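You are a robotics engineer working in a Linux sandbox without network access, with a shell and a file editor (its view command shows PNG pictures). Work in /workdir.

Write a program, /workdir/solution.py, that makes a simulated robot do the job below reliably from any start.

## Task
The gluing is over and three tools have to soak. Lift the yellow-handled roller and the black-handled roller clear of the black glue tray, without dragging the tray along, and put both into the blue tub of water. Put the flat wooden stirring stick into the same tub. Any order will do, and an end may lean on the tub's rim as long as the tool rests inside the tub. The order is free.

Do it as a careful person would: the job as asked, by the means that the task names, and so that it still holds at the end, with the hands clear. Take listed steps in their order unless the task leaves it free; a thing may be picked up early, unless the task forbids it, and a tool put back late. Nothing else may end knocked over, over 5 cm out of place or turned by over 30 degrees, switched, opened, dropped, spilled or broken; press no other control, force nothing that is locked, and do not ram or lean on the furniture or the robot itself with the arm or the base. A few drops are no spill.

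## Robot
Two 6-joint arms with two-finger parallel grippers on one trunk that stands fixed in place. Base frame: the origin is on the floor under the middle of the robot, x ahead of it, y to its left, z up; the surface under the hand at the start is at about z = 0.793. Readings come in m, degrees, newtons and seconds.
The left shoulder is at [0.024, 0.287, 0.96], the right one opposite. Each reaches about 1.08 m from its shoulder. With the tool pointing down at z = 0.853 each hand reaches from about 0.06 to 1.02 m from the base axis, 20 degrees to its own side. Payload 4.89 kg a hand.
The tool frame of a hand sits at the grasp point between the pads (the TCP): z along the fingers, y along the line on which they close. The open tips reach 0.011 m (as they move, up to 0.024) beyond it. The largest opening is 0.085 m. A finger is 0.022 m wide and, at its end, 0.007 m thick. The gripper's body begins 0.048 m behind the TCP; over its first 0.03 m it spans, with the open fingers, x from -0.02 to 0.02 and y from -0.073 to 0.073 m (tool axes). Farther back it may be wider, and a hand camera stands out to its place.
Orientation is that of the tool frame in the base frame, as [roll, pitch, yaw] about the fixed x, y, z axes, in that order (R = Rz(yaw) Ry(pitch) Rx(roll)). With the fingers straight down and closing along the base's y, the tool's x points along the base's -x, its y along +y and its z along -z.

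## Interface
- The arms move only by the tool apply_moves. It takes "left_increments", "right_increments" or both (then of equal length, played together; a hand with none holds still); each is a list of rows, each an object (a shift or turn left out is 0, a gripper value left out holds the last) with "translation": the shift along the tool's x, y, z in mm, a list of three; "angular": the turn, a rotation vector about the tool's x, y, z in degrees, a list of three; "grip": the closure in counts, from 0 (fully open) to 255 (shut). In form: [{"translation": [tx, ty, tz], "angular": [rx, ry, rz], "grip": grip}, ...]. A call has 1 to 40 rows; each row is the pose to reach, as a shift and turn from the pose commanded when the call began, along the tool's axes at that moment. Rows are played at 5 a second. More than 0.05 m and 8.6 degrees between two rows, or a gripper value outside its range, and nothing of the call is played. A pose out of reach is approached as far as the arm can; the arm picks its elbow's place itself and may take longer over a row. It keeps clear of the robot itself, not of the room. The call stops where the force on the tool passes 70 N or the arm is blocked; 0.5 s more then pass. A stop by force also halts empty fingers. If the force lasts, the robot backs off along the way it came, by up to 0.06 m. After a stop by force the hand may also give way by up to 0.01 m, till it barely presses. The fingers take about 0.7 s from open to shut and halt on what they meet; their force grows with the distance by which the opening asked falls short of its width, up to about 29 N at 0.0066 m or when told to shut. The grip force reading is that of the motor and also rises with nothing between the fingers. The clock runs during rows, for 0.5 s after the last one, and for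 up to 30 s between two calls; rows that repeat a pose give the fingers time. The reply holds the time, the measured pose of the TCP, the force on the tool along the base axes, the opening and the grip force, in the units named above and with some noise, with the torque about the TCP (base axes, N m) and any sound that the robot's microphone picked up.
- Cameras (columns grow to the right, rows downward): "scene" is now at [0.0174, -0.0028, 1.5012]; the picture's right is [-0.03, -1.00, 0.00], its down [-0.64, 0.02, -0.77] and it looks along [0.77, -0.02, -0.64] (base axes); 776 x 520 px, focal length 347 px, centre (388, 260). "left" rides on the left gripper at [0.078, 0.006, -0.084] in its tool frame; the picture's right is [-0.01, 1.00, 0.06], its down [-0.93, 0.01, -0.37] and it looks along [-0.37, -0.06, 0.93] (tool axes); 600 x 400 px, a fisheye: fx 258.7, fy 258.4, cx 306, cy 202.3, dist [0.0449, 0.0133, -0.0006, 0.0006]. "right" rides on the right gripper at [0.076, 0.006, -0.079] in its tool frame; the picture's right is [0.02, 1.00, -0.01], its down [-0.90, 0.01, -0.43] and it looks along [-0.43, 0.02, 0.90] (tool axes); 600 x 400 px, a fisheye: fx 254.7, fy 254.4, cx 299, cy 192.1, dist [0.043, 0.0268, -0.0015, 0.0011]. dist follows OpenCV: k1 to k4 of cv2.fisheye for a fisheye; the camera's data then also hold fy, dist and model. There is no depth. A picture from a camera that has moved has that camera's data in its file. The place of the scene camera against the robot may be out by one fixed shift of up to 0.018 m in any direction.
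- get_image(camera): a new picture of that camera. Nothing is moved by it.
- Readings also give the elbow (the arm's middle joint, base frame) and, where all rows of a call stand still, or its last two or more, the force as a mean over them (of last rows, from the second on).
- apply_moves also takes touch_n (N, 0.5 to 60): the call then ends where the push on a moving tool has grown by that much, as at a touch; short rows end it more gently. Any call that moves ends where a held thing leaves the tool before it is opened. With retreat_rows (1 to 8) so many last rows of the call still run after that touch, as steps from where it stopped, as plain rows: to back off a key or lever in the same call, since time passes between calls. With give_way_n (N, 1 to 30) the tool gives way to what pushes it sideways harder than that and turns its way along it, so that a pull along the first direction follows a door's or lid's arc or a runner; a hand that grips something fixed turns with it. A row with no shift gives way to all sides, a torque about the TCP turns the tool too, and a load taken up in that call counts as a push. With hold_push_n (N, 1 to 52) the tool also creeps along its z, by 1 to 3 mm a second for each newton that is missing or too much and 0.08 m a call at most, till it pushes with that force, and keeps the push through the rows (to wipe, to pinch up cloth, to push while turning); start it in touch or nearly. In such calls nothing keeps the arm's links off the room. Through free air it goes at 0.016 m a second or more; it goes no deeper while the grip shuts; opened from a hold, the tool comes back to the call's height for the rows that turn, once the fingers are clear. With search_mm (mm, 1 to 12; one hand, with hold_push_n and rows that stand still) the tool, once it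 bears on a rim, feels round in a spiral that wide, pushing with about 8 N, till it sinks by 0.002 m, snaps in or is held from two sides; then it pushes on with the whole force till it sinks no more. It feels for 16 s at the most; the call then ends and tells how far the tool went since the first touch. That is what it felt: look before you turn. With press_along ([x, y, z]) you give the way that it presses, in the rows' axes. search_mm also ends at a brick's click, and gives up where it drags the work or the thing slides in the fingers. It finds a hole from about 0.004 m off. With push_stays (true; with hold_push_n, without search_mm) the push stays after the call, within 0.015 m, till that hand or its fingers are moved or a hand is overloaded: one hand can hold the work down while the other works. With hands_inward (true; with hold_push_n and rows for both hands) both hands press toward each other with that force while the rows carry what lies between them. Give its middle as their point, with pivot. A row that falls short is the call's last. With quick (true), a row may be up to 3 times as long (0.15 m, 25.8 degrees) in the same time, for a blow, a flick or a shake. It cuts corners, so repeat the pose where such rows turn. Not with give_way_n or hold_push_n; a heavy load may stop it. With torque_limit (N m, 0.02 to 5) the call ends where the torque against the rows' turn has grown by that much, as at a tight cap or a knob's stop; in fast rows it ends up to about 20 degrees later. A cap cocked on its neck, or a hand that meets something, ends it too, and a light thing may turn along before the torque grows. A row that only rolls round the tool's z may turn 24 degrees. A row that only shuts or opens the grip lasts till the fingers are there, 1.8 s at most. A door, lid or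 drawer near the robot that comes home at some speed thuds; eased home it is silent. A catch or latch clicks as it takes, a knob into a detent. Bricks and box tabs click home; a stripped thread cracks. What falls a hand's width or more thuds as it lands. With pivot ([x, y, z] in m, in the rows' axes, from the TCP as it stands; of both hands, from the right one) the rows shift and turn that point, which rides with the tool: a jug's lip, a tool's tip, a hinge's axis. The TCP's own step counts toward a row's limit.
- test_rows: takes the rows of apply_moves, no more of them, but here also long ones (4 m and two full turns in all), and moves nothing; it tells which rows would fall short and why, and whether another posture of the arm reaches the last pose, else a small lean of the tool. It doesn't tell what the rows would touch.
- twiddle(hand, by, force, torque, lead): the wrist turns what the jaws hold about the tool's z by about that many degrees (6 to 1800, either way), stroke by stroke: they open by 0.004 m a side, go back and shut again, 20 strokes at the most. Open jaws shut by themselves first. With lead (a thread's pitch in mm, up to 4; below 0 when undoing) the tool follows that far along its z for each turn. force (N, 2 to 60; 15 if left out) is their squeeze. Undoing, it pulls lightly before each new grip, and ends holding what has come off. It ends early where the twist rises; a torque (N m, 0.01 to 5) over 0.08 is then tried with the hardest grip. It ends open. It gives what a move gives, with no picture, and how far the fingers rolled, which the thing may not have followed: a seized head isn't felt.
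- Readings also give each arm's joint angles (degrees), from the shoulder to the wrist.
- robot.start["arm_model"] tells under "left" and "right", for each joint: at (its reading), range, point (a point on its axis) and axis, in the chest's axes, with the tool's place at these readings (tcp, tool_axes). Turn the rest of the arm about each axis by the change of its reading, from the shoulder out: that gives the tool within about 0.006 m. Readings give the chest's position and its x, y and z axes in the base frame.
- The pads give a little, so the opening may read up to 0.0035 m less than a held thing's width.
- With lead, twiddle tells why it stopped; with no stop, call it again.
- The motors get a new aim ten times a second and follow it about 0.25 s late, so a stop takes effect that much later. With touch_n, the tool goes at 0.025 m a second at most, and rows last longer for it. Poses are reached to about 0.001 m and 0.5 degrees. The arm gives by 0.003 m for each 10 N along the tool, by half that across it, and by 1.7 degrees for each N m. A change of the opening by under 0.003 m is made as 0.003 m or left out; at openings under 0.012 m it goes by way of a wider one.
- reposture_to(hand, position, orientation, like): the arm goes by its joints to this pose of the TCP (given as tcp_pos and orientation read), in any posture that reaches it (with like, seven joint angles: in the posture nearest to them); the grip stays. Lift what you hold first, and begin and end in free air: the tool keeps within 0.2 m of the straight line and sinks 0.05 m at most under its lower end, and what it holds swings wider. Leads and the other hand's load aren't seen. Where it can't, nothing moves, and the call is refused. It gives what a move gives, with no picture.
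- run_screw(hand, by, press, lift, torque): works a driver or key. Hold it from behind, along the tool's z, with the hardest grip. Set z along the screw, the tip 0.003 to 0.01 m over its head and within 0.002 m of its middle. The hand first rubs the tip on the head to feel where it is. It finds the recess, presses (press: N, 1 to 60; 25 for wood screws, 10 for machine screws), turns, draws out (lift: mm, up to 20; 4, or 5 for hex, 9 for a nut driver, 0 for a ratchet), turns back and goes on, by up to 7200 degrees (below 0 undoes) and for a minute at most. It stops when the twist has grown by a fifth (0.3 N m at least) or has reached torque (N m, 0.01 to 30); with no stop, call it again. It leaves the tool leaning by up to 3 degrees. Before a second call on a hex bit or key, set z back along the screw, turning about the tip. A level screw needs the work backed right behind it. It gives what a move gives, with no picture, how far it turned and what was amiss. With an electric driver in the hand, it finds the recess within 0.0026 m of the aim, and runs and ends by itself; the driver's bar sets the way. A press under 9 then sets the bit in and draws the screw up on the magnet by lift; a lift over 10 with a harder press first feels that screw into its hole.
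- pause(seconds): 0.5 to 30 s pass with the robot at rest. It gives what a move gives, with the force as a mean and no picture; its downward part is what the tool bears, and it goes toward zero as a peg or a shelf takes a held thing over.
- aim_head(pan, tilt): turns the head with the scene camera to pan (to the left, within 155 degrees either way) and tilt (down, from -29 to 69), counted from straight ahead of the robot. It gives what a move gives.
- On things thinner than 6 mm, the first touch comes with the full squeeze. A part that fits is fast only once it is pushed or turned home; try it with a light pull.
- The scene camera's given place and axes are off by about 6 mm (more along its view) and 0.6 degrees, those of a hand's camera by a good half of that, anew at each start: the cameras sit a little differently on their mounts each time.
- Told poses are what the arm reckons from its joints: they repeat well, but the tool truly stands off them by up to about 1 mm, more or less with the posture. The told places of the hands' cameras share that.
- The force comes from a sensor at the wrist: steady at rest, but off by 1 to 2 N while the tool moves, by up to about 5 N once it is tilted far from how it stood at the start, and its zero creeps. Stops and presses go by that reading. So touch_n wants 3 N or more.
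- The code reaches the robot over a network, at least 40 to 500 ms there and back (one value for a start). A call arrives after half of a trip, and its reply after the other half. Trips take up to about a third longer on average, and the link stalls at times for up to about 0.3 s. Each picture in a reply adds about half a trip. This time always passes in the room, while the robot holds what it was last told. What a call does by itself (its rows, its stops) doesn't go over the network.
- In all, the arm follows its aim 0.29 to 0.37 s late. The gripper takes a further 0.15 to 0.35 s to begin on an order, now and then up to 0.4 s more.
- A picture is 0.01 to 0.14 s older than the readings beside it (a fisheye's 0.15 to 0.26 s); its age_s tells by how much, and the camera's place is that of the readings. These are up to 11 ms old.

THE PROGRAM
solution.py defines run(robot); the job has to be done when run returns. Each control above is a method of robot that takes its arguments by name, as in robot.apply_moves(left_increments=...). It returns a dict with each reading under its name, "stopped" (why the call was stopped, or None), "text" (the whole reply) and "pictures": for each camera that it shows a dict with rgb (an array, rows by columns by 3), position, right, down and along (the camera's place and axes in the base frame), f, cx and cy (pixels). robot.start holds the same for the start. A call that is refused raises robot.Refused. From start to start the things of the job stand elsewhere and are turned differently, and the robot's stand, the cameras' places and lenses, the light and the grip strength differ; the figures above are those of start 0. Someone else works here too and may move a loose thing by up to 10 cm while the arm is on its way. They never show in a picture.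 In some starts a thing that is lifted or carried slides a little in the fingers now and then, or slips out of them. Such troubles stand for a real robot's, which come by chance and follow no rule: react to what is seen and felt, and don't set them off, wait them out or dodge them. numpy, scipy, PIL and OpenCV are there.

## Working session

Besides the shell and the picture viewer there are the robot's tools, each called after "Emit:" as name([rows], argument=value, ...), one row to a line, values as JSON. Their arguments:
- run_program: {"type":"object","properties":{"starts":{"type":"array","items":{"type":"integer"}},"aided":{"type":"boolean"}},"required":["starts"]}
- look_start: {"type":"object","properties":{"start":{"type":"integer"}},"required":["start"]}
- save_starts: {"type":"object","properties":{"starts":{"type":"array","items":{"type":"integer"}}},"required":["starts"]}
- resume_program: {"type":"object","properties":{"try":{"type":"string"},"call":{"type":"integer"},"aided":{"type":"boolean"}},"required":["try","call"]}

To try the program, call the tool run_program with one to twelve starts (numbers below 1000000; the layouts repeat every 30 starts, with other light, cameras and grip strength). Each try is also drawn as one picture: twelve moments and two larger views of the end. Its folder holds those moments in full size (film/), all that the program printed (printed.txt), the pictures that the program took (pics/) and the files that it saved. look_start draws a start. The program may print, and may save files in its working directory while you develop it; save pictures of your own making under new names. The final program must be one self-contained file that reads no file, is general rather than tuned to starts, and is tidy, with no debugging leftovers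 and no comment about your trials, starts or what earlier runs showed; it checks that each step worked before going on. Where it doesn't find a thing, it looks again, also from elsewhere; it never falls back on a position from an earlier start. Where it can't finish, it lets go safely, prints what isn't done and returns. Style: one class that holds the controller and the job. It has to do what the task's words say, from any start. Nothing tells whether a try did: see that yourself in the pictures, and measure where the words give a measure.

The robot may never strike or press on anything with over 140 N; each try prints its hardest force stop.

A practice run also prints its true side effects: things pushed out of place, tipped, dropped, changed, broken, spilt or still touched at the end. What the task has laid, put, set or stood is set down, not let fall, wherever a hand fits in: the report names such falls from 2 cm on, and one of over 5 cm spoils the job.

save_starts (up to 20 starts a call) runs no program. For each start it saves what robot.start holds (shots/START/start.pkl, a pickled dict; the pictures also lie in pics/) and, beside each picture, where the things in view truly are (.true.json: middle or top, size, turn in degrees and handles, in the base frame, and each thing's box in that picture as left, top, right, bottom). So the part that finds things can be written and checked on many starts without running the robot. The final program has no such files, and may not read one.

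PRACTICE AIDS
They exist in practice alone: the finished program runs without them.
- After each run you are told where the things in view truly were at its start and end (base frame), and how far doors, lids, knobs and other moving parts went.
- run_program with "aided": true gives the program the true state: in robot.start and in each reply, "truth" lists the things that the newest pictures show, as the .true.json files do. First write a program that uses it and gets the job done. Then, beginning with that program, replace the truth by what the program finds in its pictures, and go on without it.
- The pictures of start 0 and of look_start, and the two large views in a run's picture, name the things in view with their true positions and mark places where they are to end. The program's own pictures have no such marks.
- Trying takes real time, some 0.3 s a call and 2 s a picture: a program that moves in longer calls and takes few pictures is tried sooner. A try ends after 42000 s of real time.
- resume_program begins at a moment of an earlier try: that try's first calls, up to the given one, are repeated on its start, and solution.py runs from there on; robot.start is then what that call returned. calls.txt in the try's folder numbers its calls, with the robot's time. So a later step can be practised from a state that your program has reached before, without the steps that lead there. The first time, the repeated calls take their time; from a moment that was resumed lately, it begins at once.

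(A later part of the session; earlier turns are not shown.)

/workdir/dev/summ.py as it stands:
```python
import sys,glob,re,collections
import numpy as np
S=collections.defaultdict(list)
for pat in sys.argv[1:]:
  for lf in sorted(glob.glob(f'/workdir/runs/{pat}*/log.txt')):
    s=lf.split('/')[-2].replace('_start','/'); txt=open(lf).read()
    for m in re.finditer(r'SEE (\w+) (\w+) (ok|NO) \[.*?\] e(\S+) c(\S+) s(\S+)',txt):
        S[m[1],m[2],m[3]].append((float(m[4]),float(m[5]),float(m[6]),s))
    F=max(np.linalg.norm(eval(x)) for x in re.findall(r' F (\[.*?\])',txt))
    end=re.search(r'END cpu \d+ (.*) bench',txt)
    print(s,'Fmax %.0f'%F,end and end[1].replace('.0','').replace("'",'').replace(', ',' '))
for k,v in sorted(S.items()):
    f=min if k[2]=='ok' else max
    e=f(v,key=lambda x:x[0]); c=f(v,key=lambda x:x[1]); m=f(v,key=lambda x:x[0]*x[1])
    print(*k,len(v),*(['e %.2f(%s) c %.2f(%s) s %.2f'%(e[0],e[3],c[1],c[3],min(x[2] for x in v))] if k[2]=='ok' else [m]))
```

Emit:
run_program(starts=[32,33,35,36,40,41,43,44,45,48,49,65], aided=true)

```text
start 32: the program ran to its end; ended at 302 s after 134 calls; force stops 0; side effects: none; picture: runs/017_start32/film.png
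truly, at the start (base frame, m): yellow glue roller middle [0.81, 0.241, 0.842], turned -87.0 degrees; rinsing tub middle [0.579, -0.023, 0.83], turned -120.0 degrees; black glue roller middle [0.805, 0.335, 0.842], turned -87.0 degrees; stirring stick middle [0.596, -0.419, 0.792], turned 68.0 degrees; glue tray middle [0.905, 0.309, 0.813], turned -87.0 degrees; roller nap middle [0.925, 0.352, 0.838], turned to -1.6 degrees (shut 0.0, open 360.0); paper scrap middle [0.487, 0.646, 0.793], its own corners [[0.498, 0.656, 0.793], [0.473, 0.651, 0.793], [0.476, 0.635, 0.793], [0.502, 0.64, 0.793]], 100% lying open; roller nap middle [0.929, 0.258, 0.838], turned to -1.5 degrees (shut 0.0, open 360.0); cardboard glue board middle [0.745, 0.653, 0.794], turned -92.0 degrees; tool drawer middle [0.632, 0.575, 0.692], slid to 0.0 (shut 0.0, open 0.3)
truly, at the end (base frame, m): yellow glue roller middle [0.524, -0.048, 0.859], turned -44.0 degrees; rinsing tub middle [0.579, -0.023, 0.83], turned -120.0 degrees; black glue roller middle [0.604, 0.01, 0.862], turned 149.0 degrees; stirring stick middle [0.572, -0.02, 0.823], turned 104.0 degrees; paper scrap middle [0.487, 0.646, 0.793], its own corners [[0.498, 0.656, 0.793], [0.473, 0.651, 0.793], [0.476, 0.635, 0.793], [0.502, 0.64, 0.793]], 100% lying open; spray bottle trigger middle [0.846, -0.709, 1.015], turned to -0.0 degrees (shut 0.0, open 20.0); order card middle [0.731, -0.584, 0.79], turned -89.0 degrees; cardboard glue board middle [0.745, 0.653, 0.794], turned -92.0 degrees; order card middle [0.727, -0.719, 0.79], turned -96.0 degrees; rubber stamp middle [0.745, -0.464, 0.829], turned -92.0 degrees
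truly, parts that move: roller nap turns from 0 (shut) to 360 (open) degrees: -1.6 at the start, -1.6 to -1.6 on the way, -1.6 at the end; roller nap turns from 0 (shut) to 360 (open) degrees: -1.5 at the start, -1.7 to -1.5 on the way, -1.7 at the end; tool drawer slides from 0 (shut) to 300 (open) mm: 0 at the start, 0 to 0 on the way, 0 at the end; spray bottle trigger turns from 0 (shut) to 20 (open) degrees: -0 at the start, -0 to -0 on the way, -0 at the end; stationery drawer slides from 0 (shut) to 300 (open) mm: 0 at the start, 0 to 0 on the way, 0 at the end; ribbon drawer slides from 0 (shut) to 300 (open) mm: 0 at the start, 0 to 0 on the way, 0 at the end; top drawer unit drawer slides from 0 (shut) to 455 (open) mm: 0 at the start, 0 to 0 on the way, 0 at the end; roller nap turns from 0 (shut) to 360 (open) degrees: -1.5 at the start, -2.8 to -1.5 on the way, -1.5 at the end
Setback: the stirring stick is not in the fingers.
While letting go: stopped in row 3 (right hand): the held thing left the tool; the commanded pose is now the measured one.
All three tools are in the tub.

start 33: the program ran to its end; ended at 250 s after 111 calls; force stops 0; side effects: stirring stick was let fall 3 cm into its place; picture: runs/017_start33/film.png
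truly, at the start (base frame, m): yellow glue roller middle [0.799, 0.196, 0.85], turned -90.0 degrees; rinsing tub middle [0.532, 0.105, 0.837], turned 55.0 degrees; black glue roller middle [0.8, 0.29, 0.85], turned -90.0 degrees; stirring stick middle [0.588, -0.261, 0.799], turned -96.0 degrees; glue tray middle [0.898, 0.258, 0.82], turned -90.0 degrees; roller nap middle [0.92, 0.3, 0.846], turned to -1.6 degrees (shut 0.0, open 360.0); roller nap middle [0.919, 0.206, 0.846], turned to -1.5 degrees (shut 0.0, open 360.0); orange squeegee middle [0.77, -0.053, 0.8], turned -68.0 degrees
truly, at the end (base frame, m): yellow glue roller middle [0.483, 0.09, 0.865], turned -44.0 degrees; rinsing tub middle [0.532, 0.105, 0.837], turned 55.0 degrees; black glue roller middle [0.556, 0.133, 0.869], turned 145.0 degrees; stirring stick middle [0.534, 0.108, 0.831], turned -74.0 degrees; paper scrap middle [0.456, 0.598, 0.801], its own corners [[0.466, 0.609, 0.8], [0.441, 0.603, 0.8], [0.445, 0.587, 0.8], [0.47, 0.592, 0.801]], 100% lying open; spray bottle trigger middle [0.839, -0.75, 1.023], turned to -0.0 degrees (shut 0.0, open 20.0); cardboard glue board middle [0.713, 0.61, 0.802], turned -91.0 degrees; order card middle [0.722, -0.627, 0.797], turned -88.0 degrees; rubber stamp middle [0.734, -0.507, 0.836], turned -91.0 degrees; order card middle [0.72, -0.762, 0.797], turned -95.0 degrees; ribbon drawer middle [0.589, -0.545, 0.699], slid to 0.0 (shut 0.0, open 0.3)
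truly, parts that move: roller nap turns from 0 (shut) to 360 (open) degrees: -1.6 at the start, -1.6 to -1.6 on the way, -1.6 at the end; roller nap turns from 0 (shut) to 360 (open) degrees: -1.5 at the start, -1.5 to -1.5 on the way, -1.5 at the end; tool drawer slides from 0 (shut) to 300 (open) mm: 0 at the start, 0 to 0 on the way, 0 at the end; spray bottle trigger turns from 0 (shut) to 20 (open) degrees: -0 at the start, -0 to -0 on the way, -0 at the end; ribbon drawer slides from 0 (shut) to 300 (open) mm: 0 at the start, 0 to 0 on the way, 0 at the end; stationery drawer slides from 0 (shut) to 300 (open) mm: 0 at the start, 0 to 0 on the way, 0 at the end; roller nap turns from 0 (shut) to 360 (open) degrees: -1.5 at the start, -39.1 to -1.5 on the way, -1.5 at the end; top drawer unit drawer slides from 0 (shut) to 455 (open) mm: 0 at the start, 0 to 0 on the way, 0 at the end
All three tools are in the tub.

start 35: the program ran to its end; ended at 388 s after 181 calls; force stops 0; side effects: none; picture: runs/017_start35/film.png
truly, at the start (base frame, m): yellow glue roller middle [0.791, 0.22, 0.843], turned 87.0 degrees; rinsing tub middle [0.494, 0.077, 0.832], turned -98.0 degrees; black glue roller middle [0.801, 0.32, 0.844], turned -103.0 degrees; stirring stick middle [0.448, -0.287, 0.794], turned 116.0 degrees; roller nap middle [0.67, 0.216, 0.838], turned to -1.5 degrees (shut 0.0, open 360.0); plain gift box middle [0.851, -0.264, 0.928], turned -90.0 degrees; orange squeegee middle [0.789, -0.019, 0.795], turned -124.0 degrees; stationery drawer middle [0.581, -0.003, 0.694], slid to 0.0 (shut 0.0, open 0.3); steel spacing ruler middle [0.85, -0.091, 0.792], turned 0.0 degrees
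truly, at the end (base frame, m): yellow glue roller middle [0.453, 0.041, 0.859], turned -19.0 degrees; rinsing tub middle [0.494, 0.077, 0.832], turned -98.0 degrees; black glue roller middle [0.502, 0.113, 0.864], turned 171.0 degrees; stirring stick middle [0.448, -0.287, 0.794], turned 116.0 degrees; paper scrap middle [0.432, 0.626, 0.795], its own corners [[0.442, 0.637, 0.795], [0.417, 0.631, 0.795], [0.421, 0.615, 0.795], [0.446, 0.621, 0.795]], 100% lying open; spray bottle trigger middle [0.835, -0.716, 1.017], turned to -0.0 degrees (shut 0.0, open 20.0); cardboard glue board middle [0.689, 0.642, 0.796], turned -90.0 degrees; order card middle [0.717, -0.595, 0.792], turned -87.0 degrees; rubber stamp middle [0.726, -0.475, 0.831], turned -90.0 degrees; order card middle [0.717, -0.73, 0.792], turned -94.0 degrees; tool drawer middle [0.579, 0.56, 0.694], slid to 0.0 (shut 0.0, open 0.3)
truly, parts that move: roller nap turns from 0 (shut) to 360 (open) degrees: -1.5 at the start, -1.5 to -0.4 on the way, -0.4 at the end; stationery drawer slides from 0 (shut) to 300 (open) mm: 0 at the start, 0 to 0 on the way, 0 at the end; tool drawer slides from 0 (shut) to 300 (open) mm: 0 at the start, 0 to 0 on the way, 0 at the end; spray bottle trigger turns from 0 (shut) to 20 (open) degrees: -0 at the start, -0 to -0 on the way, -0 at the end; roller nap turns from 0 (shut) to 360 (open) degrees: -1.5 at the start, -1.5 to -1.5 on the way, -1.5 at the end; roller nap turns from 0 (shut) to 360 (open) degrees: -1.8 at the start, -1.8 to -1.1 on the way, -1.1 at the end; roller nap turns from 0 (shut) to 360 (open) degrees: -1.5 at the start, -1.5 to -1.5 on the way, -1.5 at the end; roller nap turns from 0 (shut) to 360 (open) degrees: -1.8 at the start, -1.8 to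 -1.8 on the way, -1.8 at the end
Setback: the stirring stick is not where it was seen.
Setback: the stirring stick is not where it was seen.
Setback: the stirring stick is not where it was seen.
Setback: the stirring stick is not where it was seen.
Setback: the stirring stick is not where it was seen.
Setback: the stirring stick is not where it was seen.
Setback: the stirring stick is not where it was seen.
Setback: the stirring stick is not where it was seen.
Not done, not seen in the tub: the stirring stick.

start 36: the program ran to its end; ended at 301 s after 129 calls; force stops 0; side effects: stirring stick was let fall 3 cm into its place; picture: runs/017_start36/film.png
truly, at the start (base frame, m): yellow glue roller middle [0.817, 0.117, 0.852], turned -96.0 degrees; rinsing tub middle [0.512, 0.06, 0.84], turned -122.0 degrees; black glue roller middle [0.827, 0.211, 0.852], turned -96.0 degrees; stirring stick middle [0.499, -0.39, 0.802], turned 144.0 degrees; plain gift box middle [0.799, -0.373, 0.936], turned -94.0 degrees; orange squeegee middle [0.73, -0.117, 0.803], turned -92.0 degrees; glue tray middle [0.921, 0.17, 0.823], turned -96.0 degrees
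truly, at the end (base frame, m): yellow glue roller middle [0.466, 0.042, 0.867], turned -41.0 degrees; rinsing tub middle [0.512, 0.06, 0.84], turned -122.0 degrees; black glue roller middle [0.535, 0.091, 0.872], turned 146.0 degrees; stirring stick middle [0.505, 0.062, 0.833], turned 102.0 degrees; paper scrap middle [0.505, 0.553, 0.803], its own corners [[0.517, 0.564, 0.803], [0.491, 0.56, 0.803], [0.493, 0.543, 0.803], [0.519, 0.547, 0.803]], 100% lying open; spray bottle trigger middle [0.768, -0.823, 1.025], turned to -0.0 degrees (shut 0.0, open 20.0); rubber stamp middle [0.685, -0.572, 0.839], turned -96.0 degrees; order card middle [0.663, -0.69, 0.8], turned -93.0 degrees; order card middle [0.649, -0.824, 0.8], turned -100.0 degrees; ribbon drawer middle [0.537, -0.597, 0.702], slid to 0.0 (shut 0.0, open 0.3); cardboard glue board middle [0.763, 0.543, 0.804], turned -96.0 degrees
truly, parts that move: spray bottle trigger turns from 0 (shut) to 20 (open) degrees: -0 at the start, -0 to -0 on the way, -0 at the end; ribbon drawer slides from 0 (shut) to 300 (open) mm: 0 at the start, 0 to 0 on the way, 0 at the end; stationery drawer slides from 0 (shut) to 300 (open) mm: 0 at the start, 0 to 0 on the way, 0 at the end; top drawer unit drawer slides from 0 (shut) to 455 (open) mm: 0 at the start, 0 to 0 on the way, 0 at the end; roller nap turns from 0 (shut) to 360 (open) degrees: -1.5 at the start, -28 to -1.3 on the way, -1.5 at the end; roller nap turns from 0 (shut) to 360 (open) degrees: -1.6 at the start, -1.6 to -1.6 on the way, -1.6 at the end; roller nap turns from 0 (shut) to 360 (open) degrees: -1.5 at the start, -1.5 to -1.5 on the way, -1.5 at the end; tool drawer slides from 0 (shut) to 300 (open) mm: 0 at the start, 0 to 0 on the way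, 0 at the end
Setback: the stirring stick is not where it was seen.
All three tools are in the tub.

start 40: the program ran to its end; ended at 281 s after 111 calls; force stops 0; side effects: stirring stick was let fall 3 cm into its place; picture: runs/017_start40/film.png
truly, at the start (base frame, m): yellow glue roller middle [0.811, 0.327, 0.855], turned -87.0 degrees; rinsing tub middle [0.561, 0.12, 0.842], turned 39.0 degrees; black glue roller middle [0.806, 0.42, 0.855], turned -87.0 degrees; stirring stick middle [0.573, -0.274, 0.804], turned 89.0 degrees
truly, at the end (base frame, m): yellow glue roller middle [0.504, 0.124, 0.87], turned -62.0 degrees; rinsing tub middle [0.561, 0.12, 0.842], turned 39.0 degrees; black glue roller middle [0.594, 0.141, 0.875], turned 128.0 degrees; stirring stick middle [0.561, 0.121, 0.837], turned 90.0 degrees; paper scrap middle [0.424, 0.672, 0.806], its own corners [[0.433, 0.684, 0.805], [0.409, 0.675, 0.805], [0.415, 0.659, 0.805], [0.439, 0.668, 0.806]], 100% lying open; cardboard glue board middle [0.678, 0.717, 0.807], turned -83.0 degrees; tool drawer middle [0.578, 0.623, 0.704], slid to 0.0 (shut 0.0, open 0.3)
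truly, parts that move: tool drawer slides from 0 (shut) to 300 (open) mm: 0 at the start, 0 to 0 on the way, 0 at the end; stationery drawer slides from 0 (shut) to 300 (open) mm: 0 at the start, 0 to 0 on the way, 0 at the end; ribbon drawer slides from 0 (shut) to 300 (open) mm: 0 at the start, 0 to 0 on the way, 0 at the end; top drawer unit drawer slides from 0 (shut) to 455 (open) mm: 0 at the start, 0 to 0 on the way, 0 at the end; roller nap turns from 0 (shut) to 360 (open) degrees: -1.5 at the start, -76.9 to -1.5 on the way, -76.9 at the end; roller nap turns from 0 (shut) to 360 (open) degrees: -1.6 at the start, -1.6 to -1.5 on the way, -1.5 at the end; roller nap turns from 0 (shut) to 360 (open) degrees: -1.5 at the start, -1.5 to -1.5 on the way, -1.5 at the end; roller nap turns from 0 (shut) to 360 (open) degrees: -1.1 at the start, -1.1 to -1.1 on the way, -1.1 at the end
All three tools are in the tub.

start 41: the program ran to its end; ended at 276 s after 129 calls; force stops 0; side effects: stirring stick was let fall 3 cm into its place; picture: runs/017_start41/film.png
truly, at the start (base frame, m): yellow glue roller middle [0.846, 0.215, 0.856], turned -83.0 degrees; rinsing tub middle [0.576, 0.155, 0.843], turned 56.0 degrees; black glue roller middle [0.835, 0.308, 0.856], turned -83.0 degrees; stirring stick middle [0.599, -0.146, 0.805], turned 32.0 degrees; paper scrap middle [0.49, 0.599, 0.806], its own corners [[0.5, 0.611, 0.806], [0.476, 0.604, 0.806], [0.48, 0.588, 0.806], [0.505, 0.594, 0.806]], 100% lying open
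truly, at the end (base frame, m): yellow glue roller middle [0.517, 0.133, 0.873], turned -49.0 degrees; rinsing tub middle [0.576, 0.155, 0.843], turned 56.0 degrees; black glue roller middle [0.603, 0.189, 0.876], turned 144.0 degrees; stirring stick middle [0.571, 0.158, 0.837], turned 18.0 degrees; paper scrap middle [0.49, 0.599, 0.806], its own corners [[0.5, 0.611, 0.806], [0.476, 0.604, 0.806], [0.48, 0.588, 0.806], [0.505, 0.594, 0.806]], 100% lying open; cardboard glue board middle [0.747, 0.619, 0.807], turned -89.0 degrees
truly, parts that move: stationery drawer slides from 0 (shut) to 300 (open) mm: 0 at the start, 0 to 0 on the way, 0 at the end; roller nap turns from 0 (shut) to 360 (open) degrees: -1.5 at the start, -10.3 to -1.5 on the way, -10.3 at the end; ribbon drawer slides from 0 (shut) to 300 (open) mm: 0 at the start, 0 to 0 on the way, 0 at the end; roller nap turns from 0 (shut) to 360 (open) degrees: -1.5 at the start, -1.5 to -1.5 on the way, -1.5 at the end; roller nap turns from 0 (shut) to 360 (open) degrees: -1.6 at the start, -1.6 to -1.6 on the way, -1.6 at the end; tool drawer slides from 0 (shut) to 300 (open) mm: 0 at the start, 0 to 0 on the way, 0 at the end; roller nap turns from 0 (shut) to 360 (open) degrees: -2.1 at the start, -2.1 to -2.1 on the way, -2.1 at the end; roller nap turns from 0 (shut) to 360 (open) degrees: -1.7 at the start, -1.7 to -1.7 on the way, -1.7 at the end
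Setback: the stirring stick is not where it was seen.
All three tools are in the tub.

start 43: the program ran to its end; ended at 272 s after 121 calls; force stops 0; side effects: none; picture: runs/017_start43/film.png
truly, at the start (base frame, m): yellow glue roller middle [0.729, 0.326, 0.844], turned -82.0 degrees; rinsing tub middle [0.488, 0.183, 0.831], turned 121.0 degrees; black glue roller middle [0.717, 0.419, 0.844], turned -82.0 degrees; stirring stick middle [0.53, -0.15, 0.793], turned -53.0 degrees; cardboard glue board middle [0.598, 0.722, 0.796], turned -83.0 degrees; glue tray middle [0.818, 0.401, 0.814], turned -82.0 degrees; roller nap middle [0.835, 0.446, 0.84], turned to -1.6 degrees (shut 0.0, open 360.0); roller nap middle [0.847, 0.353, 0.84], turned to -1.5 degrees (shut 0.0, open 360.0); orange squeegee middle [0.714, 0.064, 0.794], turned -91.0 degrees; paper scrap middle [0.344, 0.675, 0.795], its own corners [[0.354, 0.688, 0.795], [0.329, 0.679, 0.794], [0.335, 0.663, 0.794], [0.359, 0.672, 0.795]], 100% lying open; tool drawer middle [0.498, 0.627, 0.693], slid to 0.0 (shut 0.0, open 0.3); stationery drawer middle [0.567, 0.069, 0.693], slid to 0.0 (shut 0.0, open 0.3)
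truly, at the end (base frame, m): yellow glue roller middle [0.48, 0.132, 0.859], turned 23.0 degrees; rinsing tub middle [0.488, 0.183, 0.831], turned 121.0 degrees; black glue roller middle [0.468, 0.215, 0.864], turned -150.0 degrees; stirring stick middle [0.487, 0.185, 0.826], turned -8.0 degrees; cardboard glue board middle [0.598, 0.722, 0.796], turned -83.0 degrees; tool drawer middle [0.498, 0.627, 0.693], slid to 0.0 (shut 0.0, open 0.3); spray bottle trigger middle [0.904, -0.609, 1.017], turned to -0.0 degrees (shut 0.0, open 20.0); order card middle [0.788, -0.637, 0.792], turned -87.0 degrees
truly, parts that move: roller nap turns from 0 (shut) to 360 (open) degrees: -1.6 at the start, -1.6 to -1.6 on the way, -1.6 at the end; roller nap turns from 0 (shut) to 360 (open) degrees: -1.5 at the start, -1.5 to -1.5 on the way, -1.5 at the end; tool drawer slides from 0 (shut) to 300 (open) mm: 0 at the start, 0 to 0 on the way, 0 at the end; stationery drawer slides from 0 (shut) to 300 (open) mm: 0 at the start, 0 to 0 on the way, 0 at the end; spray bottle trigger turns from 0 (shut) to 20 (open) degrees: -0 at the start, -0 to -0 on the way, -0 at the end; roller nap turns from 0 (shut) to 360 (open) degrees: -1.5 at the start, -1.5 to 2 on the way, 1.8 at the end; ribbon drawer slides from 0 (shut) to 300 (open) mm: 0 at the start, 0 to 0 on the way, 0 at the end; roller nap turns from 0 (shut) to 360 (open) degrees: -1.2 at the start, -1.2 to -1.2 on the way, -1.2 at the end
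All three tools are in the tub.

start 44: the program ran to its end; ended at 294 s after 129 calls; force stops 0; side effects: stirring stick was let fall 3 cm into its place; picture: runs/017_start44/film.png
truly, at the start (base frame, m): yellow glue roller middle [0.791, 0.25, 0.853], turned -85.0 degrees; rinsing tub middle [0.553, 0.01, 0.84], turned -108.0 degrees; black glue roller middle [0.783, 0.343, 0.853], turned -85.0 degrees; stirring stick middle [0.649, -0.31, 0.802], turned 107.0 degrees; glue tray middle [0.883, 0.321, 0.823], turned -85.0 degrees; roller nap middle [0.901, 0.365, 0.849], turned to -1.6 degrees (shut 0.0, open 360.0); roller nap middle [0.91, 0.271, 0.849], turned to -1.5 degrees (shut 0.0, open 360.0); cardboard glue board middle [0.665, 0.654, 0.804], turned -84.0 degrees; paper strip middle [0.863, 0.193, 0.8], its own corners [[0.7, 0.166, 0.8], [1.029, 0.195, 0.8], [1.027, 0.22, 0.8], [0.698, 0.191, 0.8]], 100% lying open; paper strip middle [0.867, 0.159, 0.8], its own corners [[0.704, 0.13, 0.8], [1.032, 0.163, 0.8], [1.029, 0.188, 0.8], [0.701, 0.155, 0.8]], 100% lying open
truly, at the end (base frame, m): yellow glue roller middle [0.504, -0.017, 0.868], turned -31.0 degrees; rinsing tub middle [0.553, 0.01, 0.84], turned -108.0 degrees; black glue roller middle [0.57, 0.043, 0.871], turned 162.0 degrees; stirring stick middle [0.546, -0.002, 0.833], turned 120.0 degrees; paper scrap middle [0.41, 0.614, 0.803], its own corners [[0.42, 0.626, 0.803], [0.395, 0.618, 0.803], [0.401, 0.602, 0.803], [0.425, 0.61, 0.803]], 100% lying open; cardboard glue board middle [0.665, 0.654, 0.804], turned -84.0 degrees; tool drawer middle [0.563, 0.562, 0.702], slid to 0.0 (shut 0.0, open 0.3)
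truly, parts that move: roller nap turns from 0 (shut) to 360 (open) degrees: -1.6 at the start, -1.6 to -1.6 on the way, -1.6 at the end; roller nap turns from 0 (shut) to 360 (open) degrees: -1.5 at the start, -1.5 to -1.5 on the way, -1.5 at the end; tool drawer slides from 0 (shut) to 300 (open) mm: 0 at the start, 0 to 0 on the way, 0 at the end; stationery drawer slides from 0 (shut) to 300 (open) mm: 0 at the start, 0 to 0 on the way, 0 at the end; ribbon drawer slides from 0 (shut) to 300 (open) mm: 0 at the start, 0 to 0 on the way, 0 at the end; top drawer unit drawer slides from 0 (shut) to 455 (open) mm: 0 at the start, 0 to 0 on the way, 0 at the end; roller nap turns from 0 (shut) to 360 (open) degrees: -1.5 at the start, -1.5 to 5.7 on the way, -1.5 at the end; roller nap turns from 0 (shut) to 360 (open) degrees: -1.8 at the start, -1.8 to -1.8 on the way, -1.8 at the end
Setback: the stirring stick is not where it was seen.
All three tools are in the tub.

start 45: the program ran to its end; ended at 514 s after 236 calls; force stops 0; side effects: none; picture: runs/017_start45/film.png
truly, at the start (base frame, m): yellow glue roller middle [0.835, 0.249, 0.845], turned -87.0 degrees; rinsing tub middle [0.56, 0.1, 0.832], turned -7.0 degrees; black glue roller middle [0.83, 0.343, 0.845], turned -87.0 degrees; stirring stick middle [0.599, -0.424, 0.794], turned -172.0 degrees; orange squeegee middle [0.793, 0.005, 0.795], turned -82.0 degrees; glue tray middle [0.929, 0.318, 0.815], turned -87.0 degrees; plain gift box middle [0.96, -0.236, 0.928], turned -90.0 degrees; stationery drawer middle [0.648, 0.012, 0.694], slid to 0.0 (shut 0.0, open 0.3); rubber stamp middle [0.822, -0.451, 0.831], turned -86.0 degrees
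truly, at the end (base frame, m): yellow glue roller middle [0.593, 0.061, 0.86], turned 77.0 degrees; rinsing tub middle [0.56, 0.1, 0.832], turned -7.0 degrees; black glue roller middle [0.524, 0.106, 0.864], turned -97.0 degrees; stirring stick middle [0.599, -0.424, 0.794], turned -172.0 degrees; paper scrap middle [0.461, 0.63, 0.795], its own corners [[0.471, 0.642, 0.795], [0.447, 0.634, 0.795], [0.452, 0.618, 0.795], [0.476, 0.626, 0.795]], 100% lying open; cardboard glue board middle [0.717, 0.662, 0.796], turned -86.0 degrees; tool drawer middle [0.612, 0.573, 0.694], slid to 0.0 (shut 0.0, open 0.3)
truly, parts that move: stationery drawer slides from 0 (shut) to 300 (open) mm: 0 at the start, 0 to 0 on the way, 0 at the end; roller nap turns from 0 (shut) to 360 (open) degrees: -1.5 at the start, -1.5 to -1.5 on the way, -1.5 at the end; roller nap turns from 0 (shut) to 360 (open) degrees: -1.6 at the start, -2.1 to -1.6 on the way, -2.1 at the end; tool drawer slides from 0 (shut) to 300 (open) mm: 0 at the start, 0 to 0 on the way, 0 at the end; roller nap turns from 0 (shut) to 360 (open) degrees: -1.5 at the start, -1.5 to -1.5 on the way, -1.5 at the end; roller nap turns from 0 (shut) to 360 (open) degrees: -1.5 at the start, -37.6 to 3.3 on the way, -37.6 at the end; roller nap turns from 0 (shut) to 360 (open) degrees: 1.6 at the start, -3.1 to 1.6 on the way, -3.1 at the end; roller nap turns from 0 (shut) to 360 (open) degrees: -1.5 at the start, -1.5 to -1.5 on the way, -1.5 at the end
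Setback: the stirring stick is not where it was seen.
Setback: the stirring stick is not where it was seen.
Setback: the stirring stick is not where it was seen.
Setback: the stirring stick is not where it was seen.
Setback: the stirring stick is not where it was seen.
Setback: the stirring stick is not where it was seen.
Setback: the stirring stick is not where it was seen.
Setback: the stirring stick is not where it was seen.
Not done, not seen in the tub: the stirring stick.

start 48: the program ran to its end; ended at 345 s after 143 calls; force stops 1, the hardest at 136 N; side effects: stirring stick was let fall 3 cm into its place; picture: runs/017_start48/film.png
truly, at the start (base frame, m): yellow glue roller middle [0.79, 0.208, 0.847], turned -91.0 degrees; rinsing tub middle [0.502, 0.047, 0.834], turned -25.0 degrees; black glue roller middle [0.791, 0.302, 0.847], turned -91.0 degrees; stirring stick middle [0.537, -0.363, 0.796], turned 154.0 degrees; plain gift box middle [0.843, -0.288, 0.93], turned -92.0 degrees; orange squeegee middle [0.741, -0.044, 0.797], turned -84.0 degrees; steel spacing ruler middle [0.847, -0.115, 0.795], turned -2.0 degrees; paper strip middle [0.847, 0.035, 0.795], its own corners [[0.682, 0.026, 0.795], [1.012, 0.019, 0.795], [1.012, 0.044, 0.795], [0.682, 0.051, 0.795]], 100% lying open; stationery drawer middle [0.581, -0.018, 0.696], slid to 0.0 (shut 0.0, open 0.3); paper strip middle [0.848, 0.069, 0.795], its own corners [[0.683, 0.062, 0.795], [1.012, 0.051, 0.795], [1.013, 0.076, 0.795], [0.683, 0.087, 0.795]], 100% lying open; rubber stamp middle [0.711, -0.494, 0.833], turned -92.0 degrees
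truly, at the end (base frame, m): yellow glue roller middle [0.52, -0.011, 0.862], turned 40.0 degrees; rinsing tub middle [0.502, 0.046, 0.834], turned -25.0 degrees; black glue roller middle [0.471, 0.066, 0.866], turned -115.0 degrees; stirring stick middle [0.501, 0.053, 0.829], turned 109.0 degrees; paper scrap middle [0.452, 0.615, 0.798], its own corners [[0.463, 0.626, 0.798], [0.438, 0.621, 0.797], [0.442, 0.604, 0.797], [0.467, 0.609, 0.798]], 100% lying open; spray bottle trigger middle [0.813, -0.739, 1.02], turned to -0.0 degrees (shut 0.0, open 20.0); order card middle [0.698, -0.614, 0.795], turned -89.0 degrees; cardboard glue board middle [0.71, 0.623, 0.799], turned -92.0 degrees; rubber stamp middle [0.711, -0.494, 0.833], turned -92.0 degrees; order card middle [0.694, -0.749, 0.795], turned -96.0 degrees; ribbon drawer middle [0.566, -0.53, 0.696], slid to 0.0 (shut 0.0, open 0.3)
truly, parts that move: stationery drawer slides from 0 (shut) to 300 (open) mm: 0 at the start, 0 to 0 on the way, 0 at the end; tool drawer slides from 0 (shut) to 300 (open) mm: 0 at the start, 0 to 0 on the way, 0 at the end; spray bottle trigger turns from 0 (shut) to 20 (open) degrees: -0 at the start, -0 to -0 on the way, -0 at the end; ribbon drawer slides from 0 (shut) to 300 (open) mm: 0 at the start, 0 to 0 on the way, 0 at the end; top drawer unit drawer slides from 0 (shut) to 455 (open) mm: 0 at the start, 0 to 0 on the way, 0 at the end; roller nap turns from 0 (shut) to 360 (open) degrees: -1.5 at the start, -29.8 to -1 on the way, -29.7 at the end; roller nap turns from 0 (shut) to 360 (open) degrees: -1.6 at the start, -1.6 to -1.4 on the way, -1.4 at the end; roller nap turns from 0 (shut) to 360 (open) degrees: -1.5 at the start, -1.9 to -1.5 on the way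, -1.9 at the end
Setback: the stirring stick is not in the fingers.
While letting go: stopped in row 2 (right hand): the held thing left the tool; the commanded pose is now the measured one.
All three tools are in the tub.

start 49: the program ran to its end; ended at 259 s after 112 calls; force stops 0; side effects: stirring stick was let fall 2 cm into its place; picture: runs/017_start49/film.png
truly, at the start (base frame, m): yellow glue roller middle [0.809, 0.293, 0.843], turned -84.0 degrees; rinsing tub middle [0.561, 0.051, 0.831], turned -48.0 degrees; black glue roller middle [0.799, 0.386, 0.843], turned -84.0 degrees; stirring stick middle [0.608, -0.412, 0.793], turned 12.0 degrees; glue tray middle [0.9, 0.366, 0.814], turned -84.0 degrees; plain gift box middle [0.885, -0.187, 0.927], turned -90.0 degrees
truly, at the end (base frame, m): yellow glue roller middle [0.565, 0.002, 0.858], turned 36.0 degrees; rinsing tub middle [0.561, 0.051, 0.831], turned -48.0 degrees; black glue roller middle [0.538, 0.079, 0.862], turned -138.0 degrees; stirring stick middle [0.564, 0.05, 0.825], turned 3.0 degrees; paper scrap middle [0.432, 0.671, 0.794], its own corners [[0.442, 0.683, 0.794], [0.417, 0.676, 0.794], [0.422, 0.66, 0.794], [0.446, 0.667, 0.794]], 100% lying open; cardboard glue board middle [0.687, 0.704, 0.795], turned -86.0 degrees; tool drawer middle [0.583, 0.615, 0.693], slid to 0.0 (shut 0.0, open 0.3); spray bottle trigger middle [0.917, -0.643, 1.016], turned to -0.0 degrees (shut 0.0, open 20.0)
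truly, parts that move: tool drawer slides from 0 (shut) to 300 (open) mm: 0 at the start, 0 to 0 on the way, 0 at the end; stationery drawer slides from 0 (shut) to 300 (open) mm: 0 at the start, 0 to 0 on the way, 0 at the end; spray bottle trigger turns from 0 (shut) to 20 (open) degrees: -0 at the start, -0 to -0 on the way, -0 at the end; ribbon drawer slides from 0 (shut) to 300 (open) mm: 0 at the start, 0 to 0 on the way, 0 at the end; top drawer unit drawer slides from 0 (shut) to 455 (open) mm: 0 at the start, 0 to 0 on the way, 0 at the end; roller nap turns from 0 (shut) to 360 (open) degrees: -1.6 at the start, -1.6 to -1.6 on the way, -1.6 at the end; roller nap turns from 0 (shut) to 360 (open) degrees: -1.5 at the start, -1.5 to -1.5 on the way, -1.5 at the end; roller nap turns from 0 (shut) to 360 (open) degrees: -1.5 at the start, -1.5 to -1.5 on the way, -1.5 at the end
All three tools are in the tub.

start 65: the program ran to its end; ended at 244 s after 113 calls; force stops 0; side effects: stirring stick was let fall 2 cm into its place; picture: runs/017_start65/film.png
truly, at the start (base frame, m): yellow glue roller middle [0.791, 0.22, 0.843], turned 87.0 degrees; rinsing tub middle [0.494, 0.077, 0.832], turned -98.0 degrees; black glue roller middle [0.801, 0.32, 0.844], turned -103.0 degrees; stirring stick middle [0.448, -0.287, 0.794], turned 116.0 degrees; roller nap middle [0.67, 0.216, 0.838], turned to -1.5 degrees (shut 0.0, open 360.0); plain gift box middle [0.851, -0.264, 0.928], turned -90.0 degrees
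truly, at the end (base frame, m): yellow glue roller middle [0.459, 0.041, 0.859], turned -17.0 degrees; rinsing tub middle [0.494, 0.077, 0.832], turned -98.0 degrees; black glue roller middle [0.503, 0.112, 0.863], turned 172.0 degrees; stirring stick middle [0.493, 0.075, 0.826], turned 133.0 degrees; paper scrap middle [0.432, 0.626, 0.795], its own corners [[0.442, 0.637, 0.795], [0.417, 0.631, 0.795], [0.421, 0.615, 0.795], [0.446, 0.621, 0.795]], 100% lying open; spray bottle trigger middle [0.835, -0.716, 1.017], turned to -0.0 degrees (shut 0.0, open 20.0); cardboard glue board middle [0.689, 0.642, 0.796], turned -90.0 degrees; order card middle [0.717, -0.595, 0.792], turned -87.0 degrees; rubber stamp middle [0.726, -0.475, 0.831], turned -90.0 degrees; order card middle [0.717, -0.73, 0.792], turned -94.0 degrees; tool drawer middle [0.579, 0.56, 0.694], slid to 0.0 (shut 0.0, open 0.3)
truly, parts that move: roller nap turns from 0 (shut) to 360 (open) degrees: -1.5 at the start, -1.5 to -1.5 on the way, -1.5 at the end; tool drawer slides from 0 (shut) to 300 (open) mm: 0 at the start, 0 to 0 on the way, 0 at the end; spray bottle trigger turns from 0 (shut) to 20 (open) degrees: -0 at the start, -0 to -0 on the way, -0 at the end; stationery drawer slides from 0 (shut) to 300 (open) mm: 0 at the start, 0 to 0 on the way, 0 at the end; ribbon drawer slides from 0 (shut) to 300 (open) mm: 0 at the start, 0 to 0 on the way, 0 at the end; top drawer unit drawer slides from 0 (shut) to 455 (open) mm: 0 at the start, 0 to 0 on the way, 0 at the end; roller nap turns from 0 (shut) to 360 (open) degrees: -1.8 at the start, -2.3 to -1.8 on the way, -2.3 at the end; roller nap turns from 0 (shut) to 360 (open) degrees: -1.5 at the start, -1.5 to -1.5 on the way,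 -1.5 at the end
All three tools are in the tub.
```

```bash
cd /workdir/dev; python3 summ.py 017 | cut -c1-190; for f in ../runs/017*/log.txt; do grep wall $f | tail -n 1 | cut -d' ' -f5; done | paste -sd' '
```

```text
017/32 Fmax 7 {black: [106 -15 9 -179 15 20] yellow: [-109 51 11 -5 16 33] stick: [-0 8 -49 -137 -3 0]}
017/33 Fmax 6 {black: [102 -13 8 -179 14 5] yellow: [-101 40 10 -0 17 29] stick: [4 -2 -50 -129 1 0]}
017/35 Fmax 5 {black: [101 -14 9 -179 16 11] yellow: [-103 44 10 -0 17 36]}
017/36 Fmax 14 {black: [103 -12 10 -179 14 6] yellow: [-101 39 11 -0 17 28] stick: [4 13 -55 -138 -11 0]}
017/40 Fmax 9 {black: [105 -17 7 -180 15 6] yellow: [-99 52 2 -3 16 25] stick: [3 1 -48 -130 -3 0]}
017/41 Fmax 6 {black: [108 -14 9 -180 17 5] yellow: [-111 49 13 -5 16 43] stick: [1 5 -43 -38 4 0]}
017/43 Fmax 10 {black: [-101 12 10 0 15 5] yellow: [102 -42 10 180 17 22] stick: [-2 1 -47 51 1 0]}
017/44 Fmax 9 {black: [100 -13 9 -177 15 6] yellow: [-101 54 10 -6 17 25] stick: [-12 3 -54 -131 1 0]}
017/45 Fmax 2 {black: [-99 13 8 1 15 6] yellow: [101 -44 8 -180 18 21]}
017/48 Fmax 6 {black: [-98 14 5 2 16 6] yellow: [98 -73 6 161 18 7] stick: [-6 11 -53 -48 -8 -0]}
017/49 Fmax 9 {black: [-100 10 9 3 15 8] yellow: [102 -40 8 179 18 38] stick: [3 1 -48 51 2 0]}
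017/65 Fmax 5 {black: [100 -12 9 -178 15 5] yellow: [-102 37 9 0 17 25] stick: [-3 -1 -45 -127 6 0]}
calibrate fingers ok 24 e 0.80(017/48) c 0.95(017/41) s 1.00
contents black NO 35 (0.53, 0.96, 0.55, '017/40')
contents black ok 32 e 0.86(017/65) c 0.96(017/36) s 0.93
contents stick NO 37 (0.73, 0.4, 1.0, '017/35')
contents stick ok 30 e 0.85(017/32) c 0.90(017/40) s 0.73
contents yellow NO 47 (0.67, 1.0, 0.56, '017/33')
contents yellow ok 20 e 0.80(017/49) c 0.98(017/35) s 0.77
find black ok 12 e 0.70(017/35) c 1.00(017/32) s 0.94
find stick NO 24 (0.78, 1.0, 1.0, '017/35')
find stick ok 31 e 0.79(017/35) c 0.82(017/35) s 0.92
find yellow ok 12 e 0.90(017/32) c 0.98(017/49) s 1.00
inspect_tub tub ok 67 e 0.81(017/32) c 0.85(017/40) s 0.66
refit black ok 24 e 0.66(017/32) c 0.96(017/41) s 0.51
refit stick NO 19 (0.63, 0.95, 1.0, '017/35')
refit stick ok 28 e 0.84(017/35) c 0.78(017/35) s 1.00
refit yellow ok 24 e 0.77(017/32) c 0.83(017/49) s 0.55
survey box NO 1 (0.88, 0.31, 0.86, '017/35')
survey box ok 11 e 0.86(017/40) c 0.85(017/43) s 0.71
survey tub ok 12 e 0.87(017/33) c 0.79(017/40) s 0.79
watch_load black ok 24 e 0.58(017/65) c 1.00(017/32) s 0.20
watch_load stick ok 20 e 0.87(017/43) c 0.92(017/36) s 0.68
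watch_load yellow ok 25 e 0.76(017/40) c 0.69(017/49) s 0.25
watch_tub tub NO 1 (0.83, 0.67, 0.21, '017/40')
watch_tub tub ok 68 e 0.77(017/48) c 0.67(017/32) s 0.29
449 379 567 435 418 413 403 418 695 477 373 362
```

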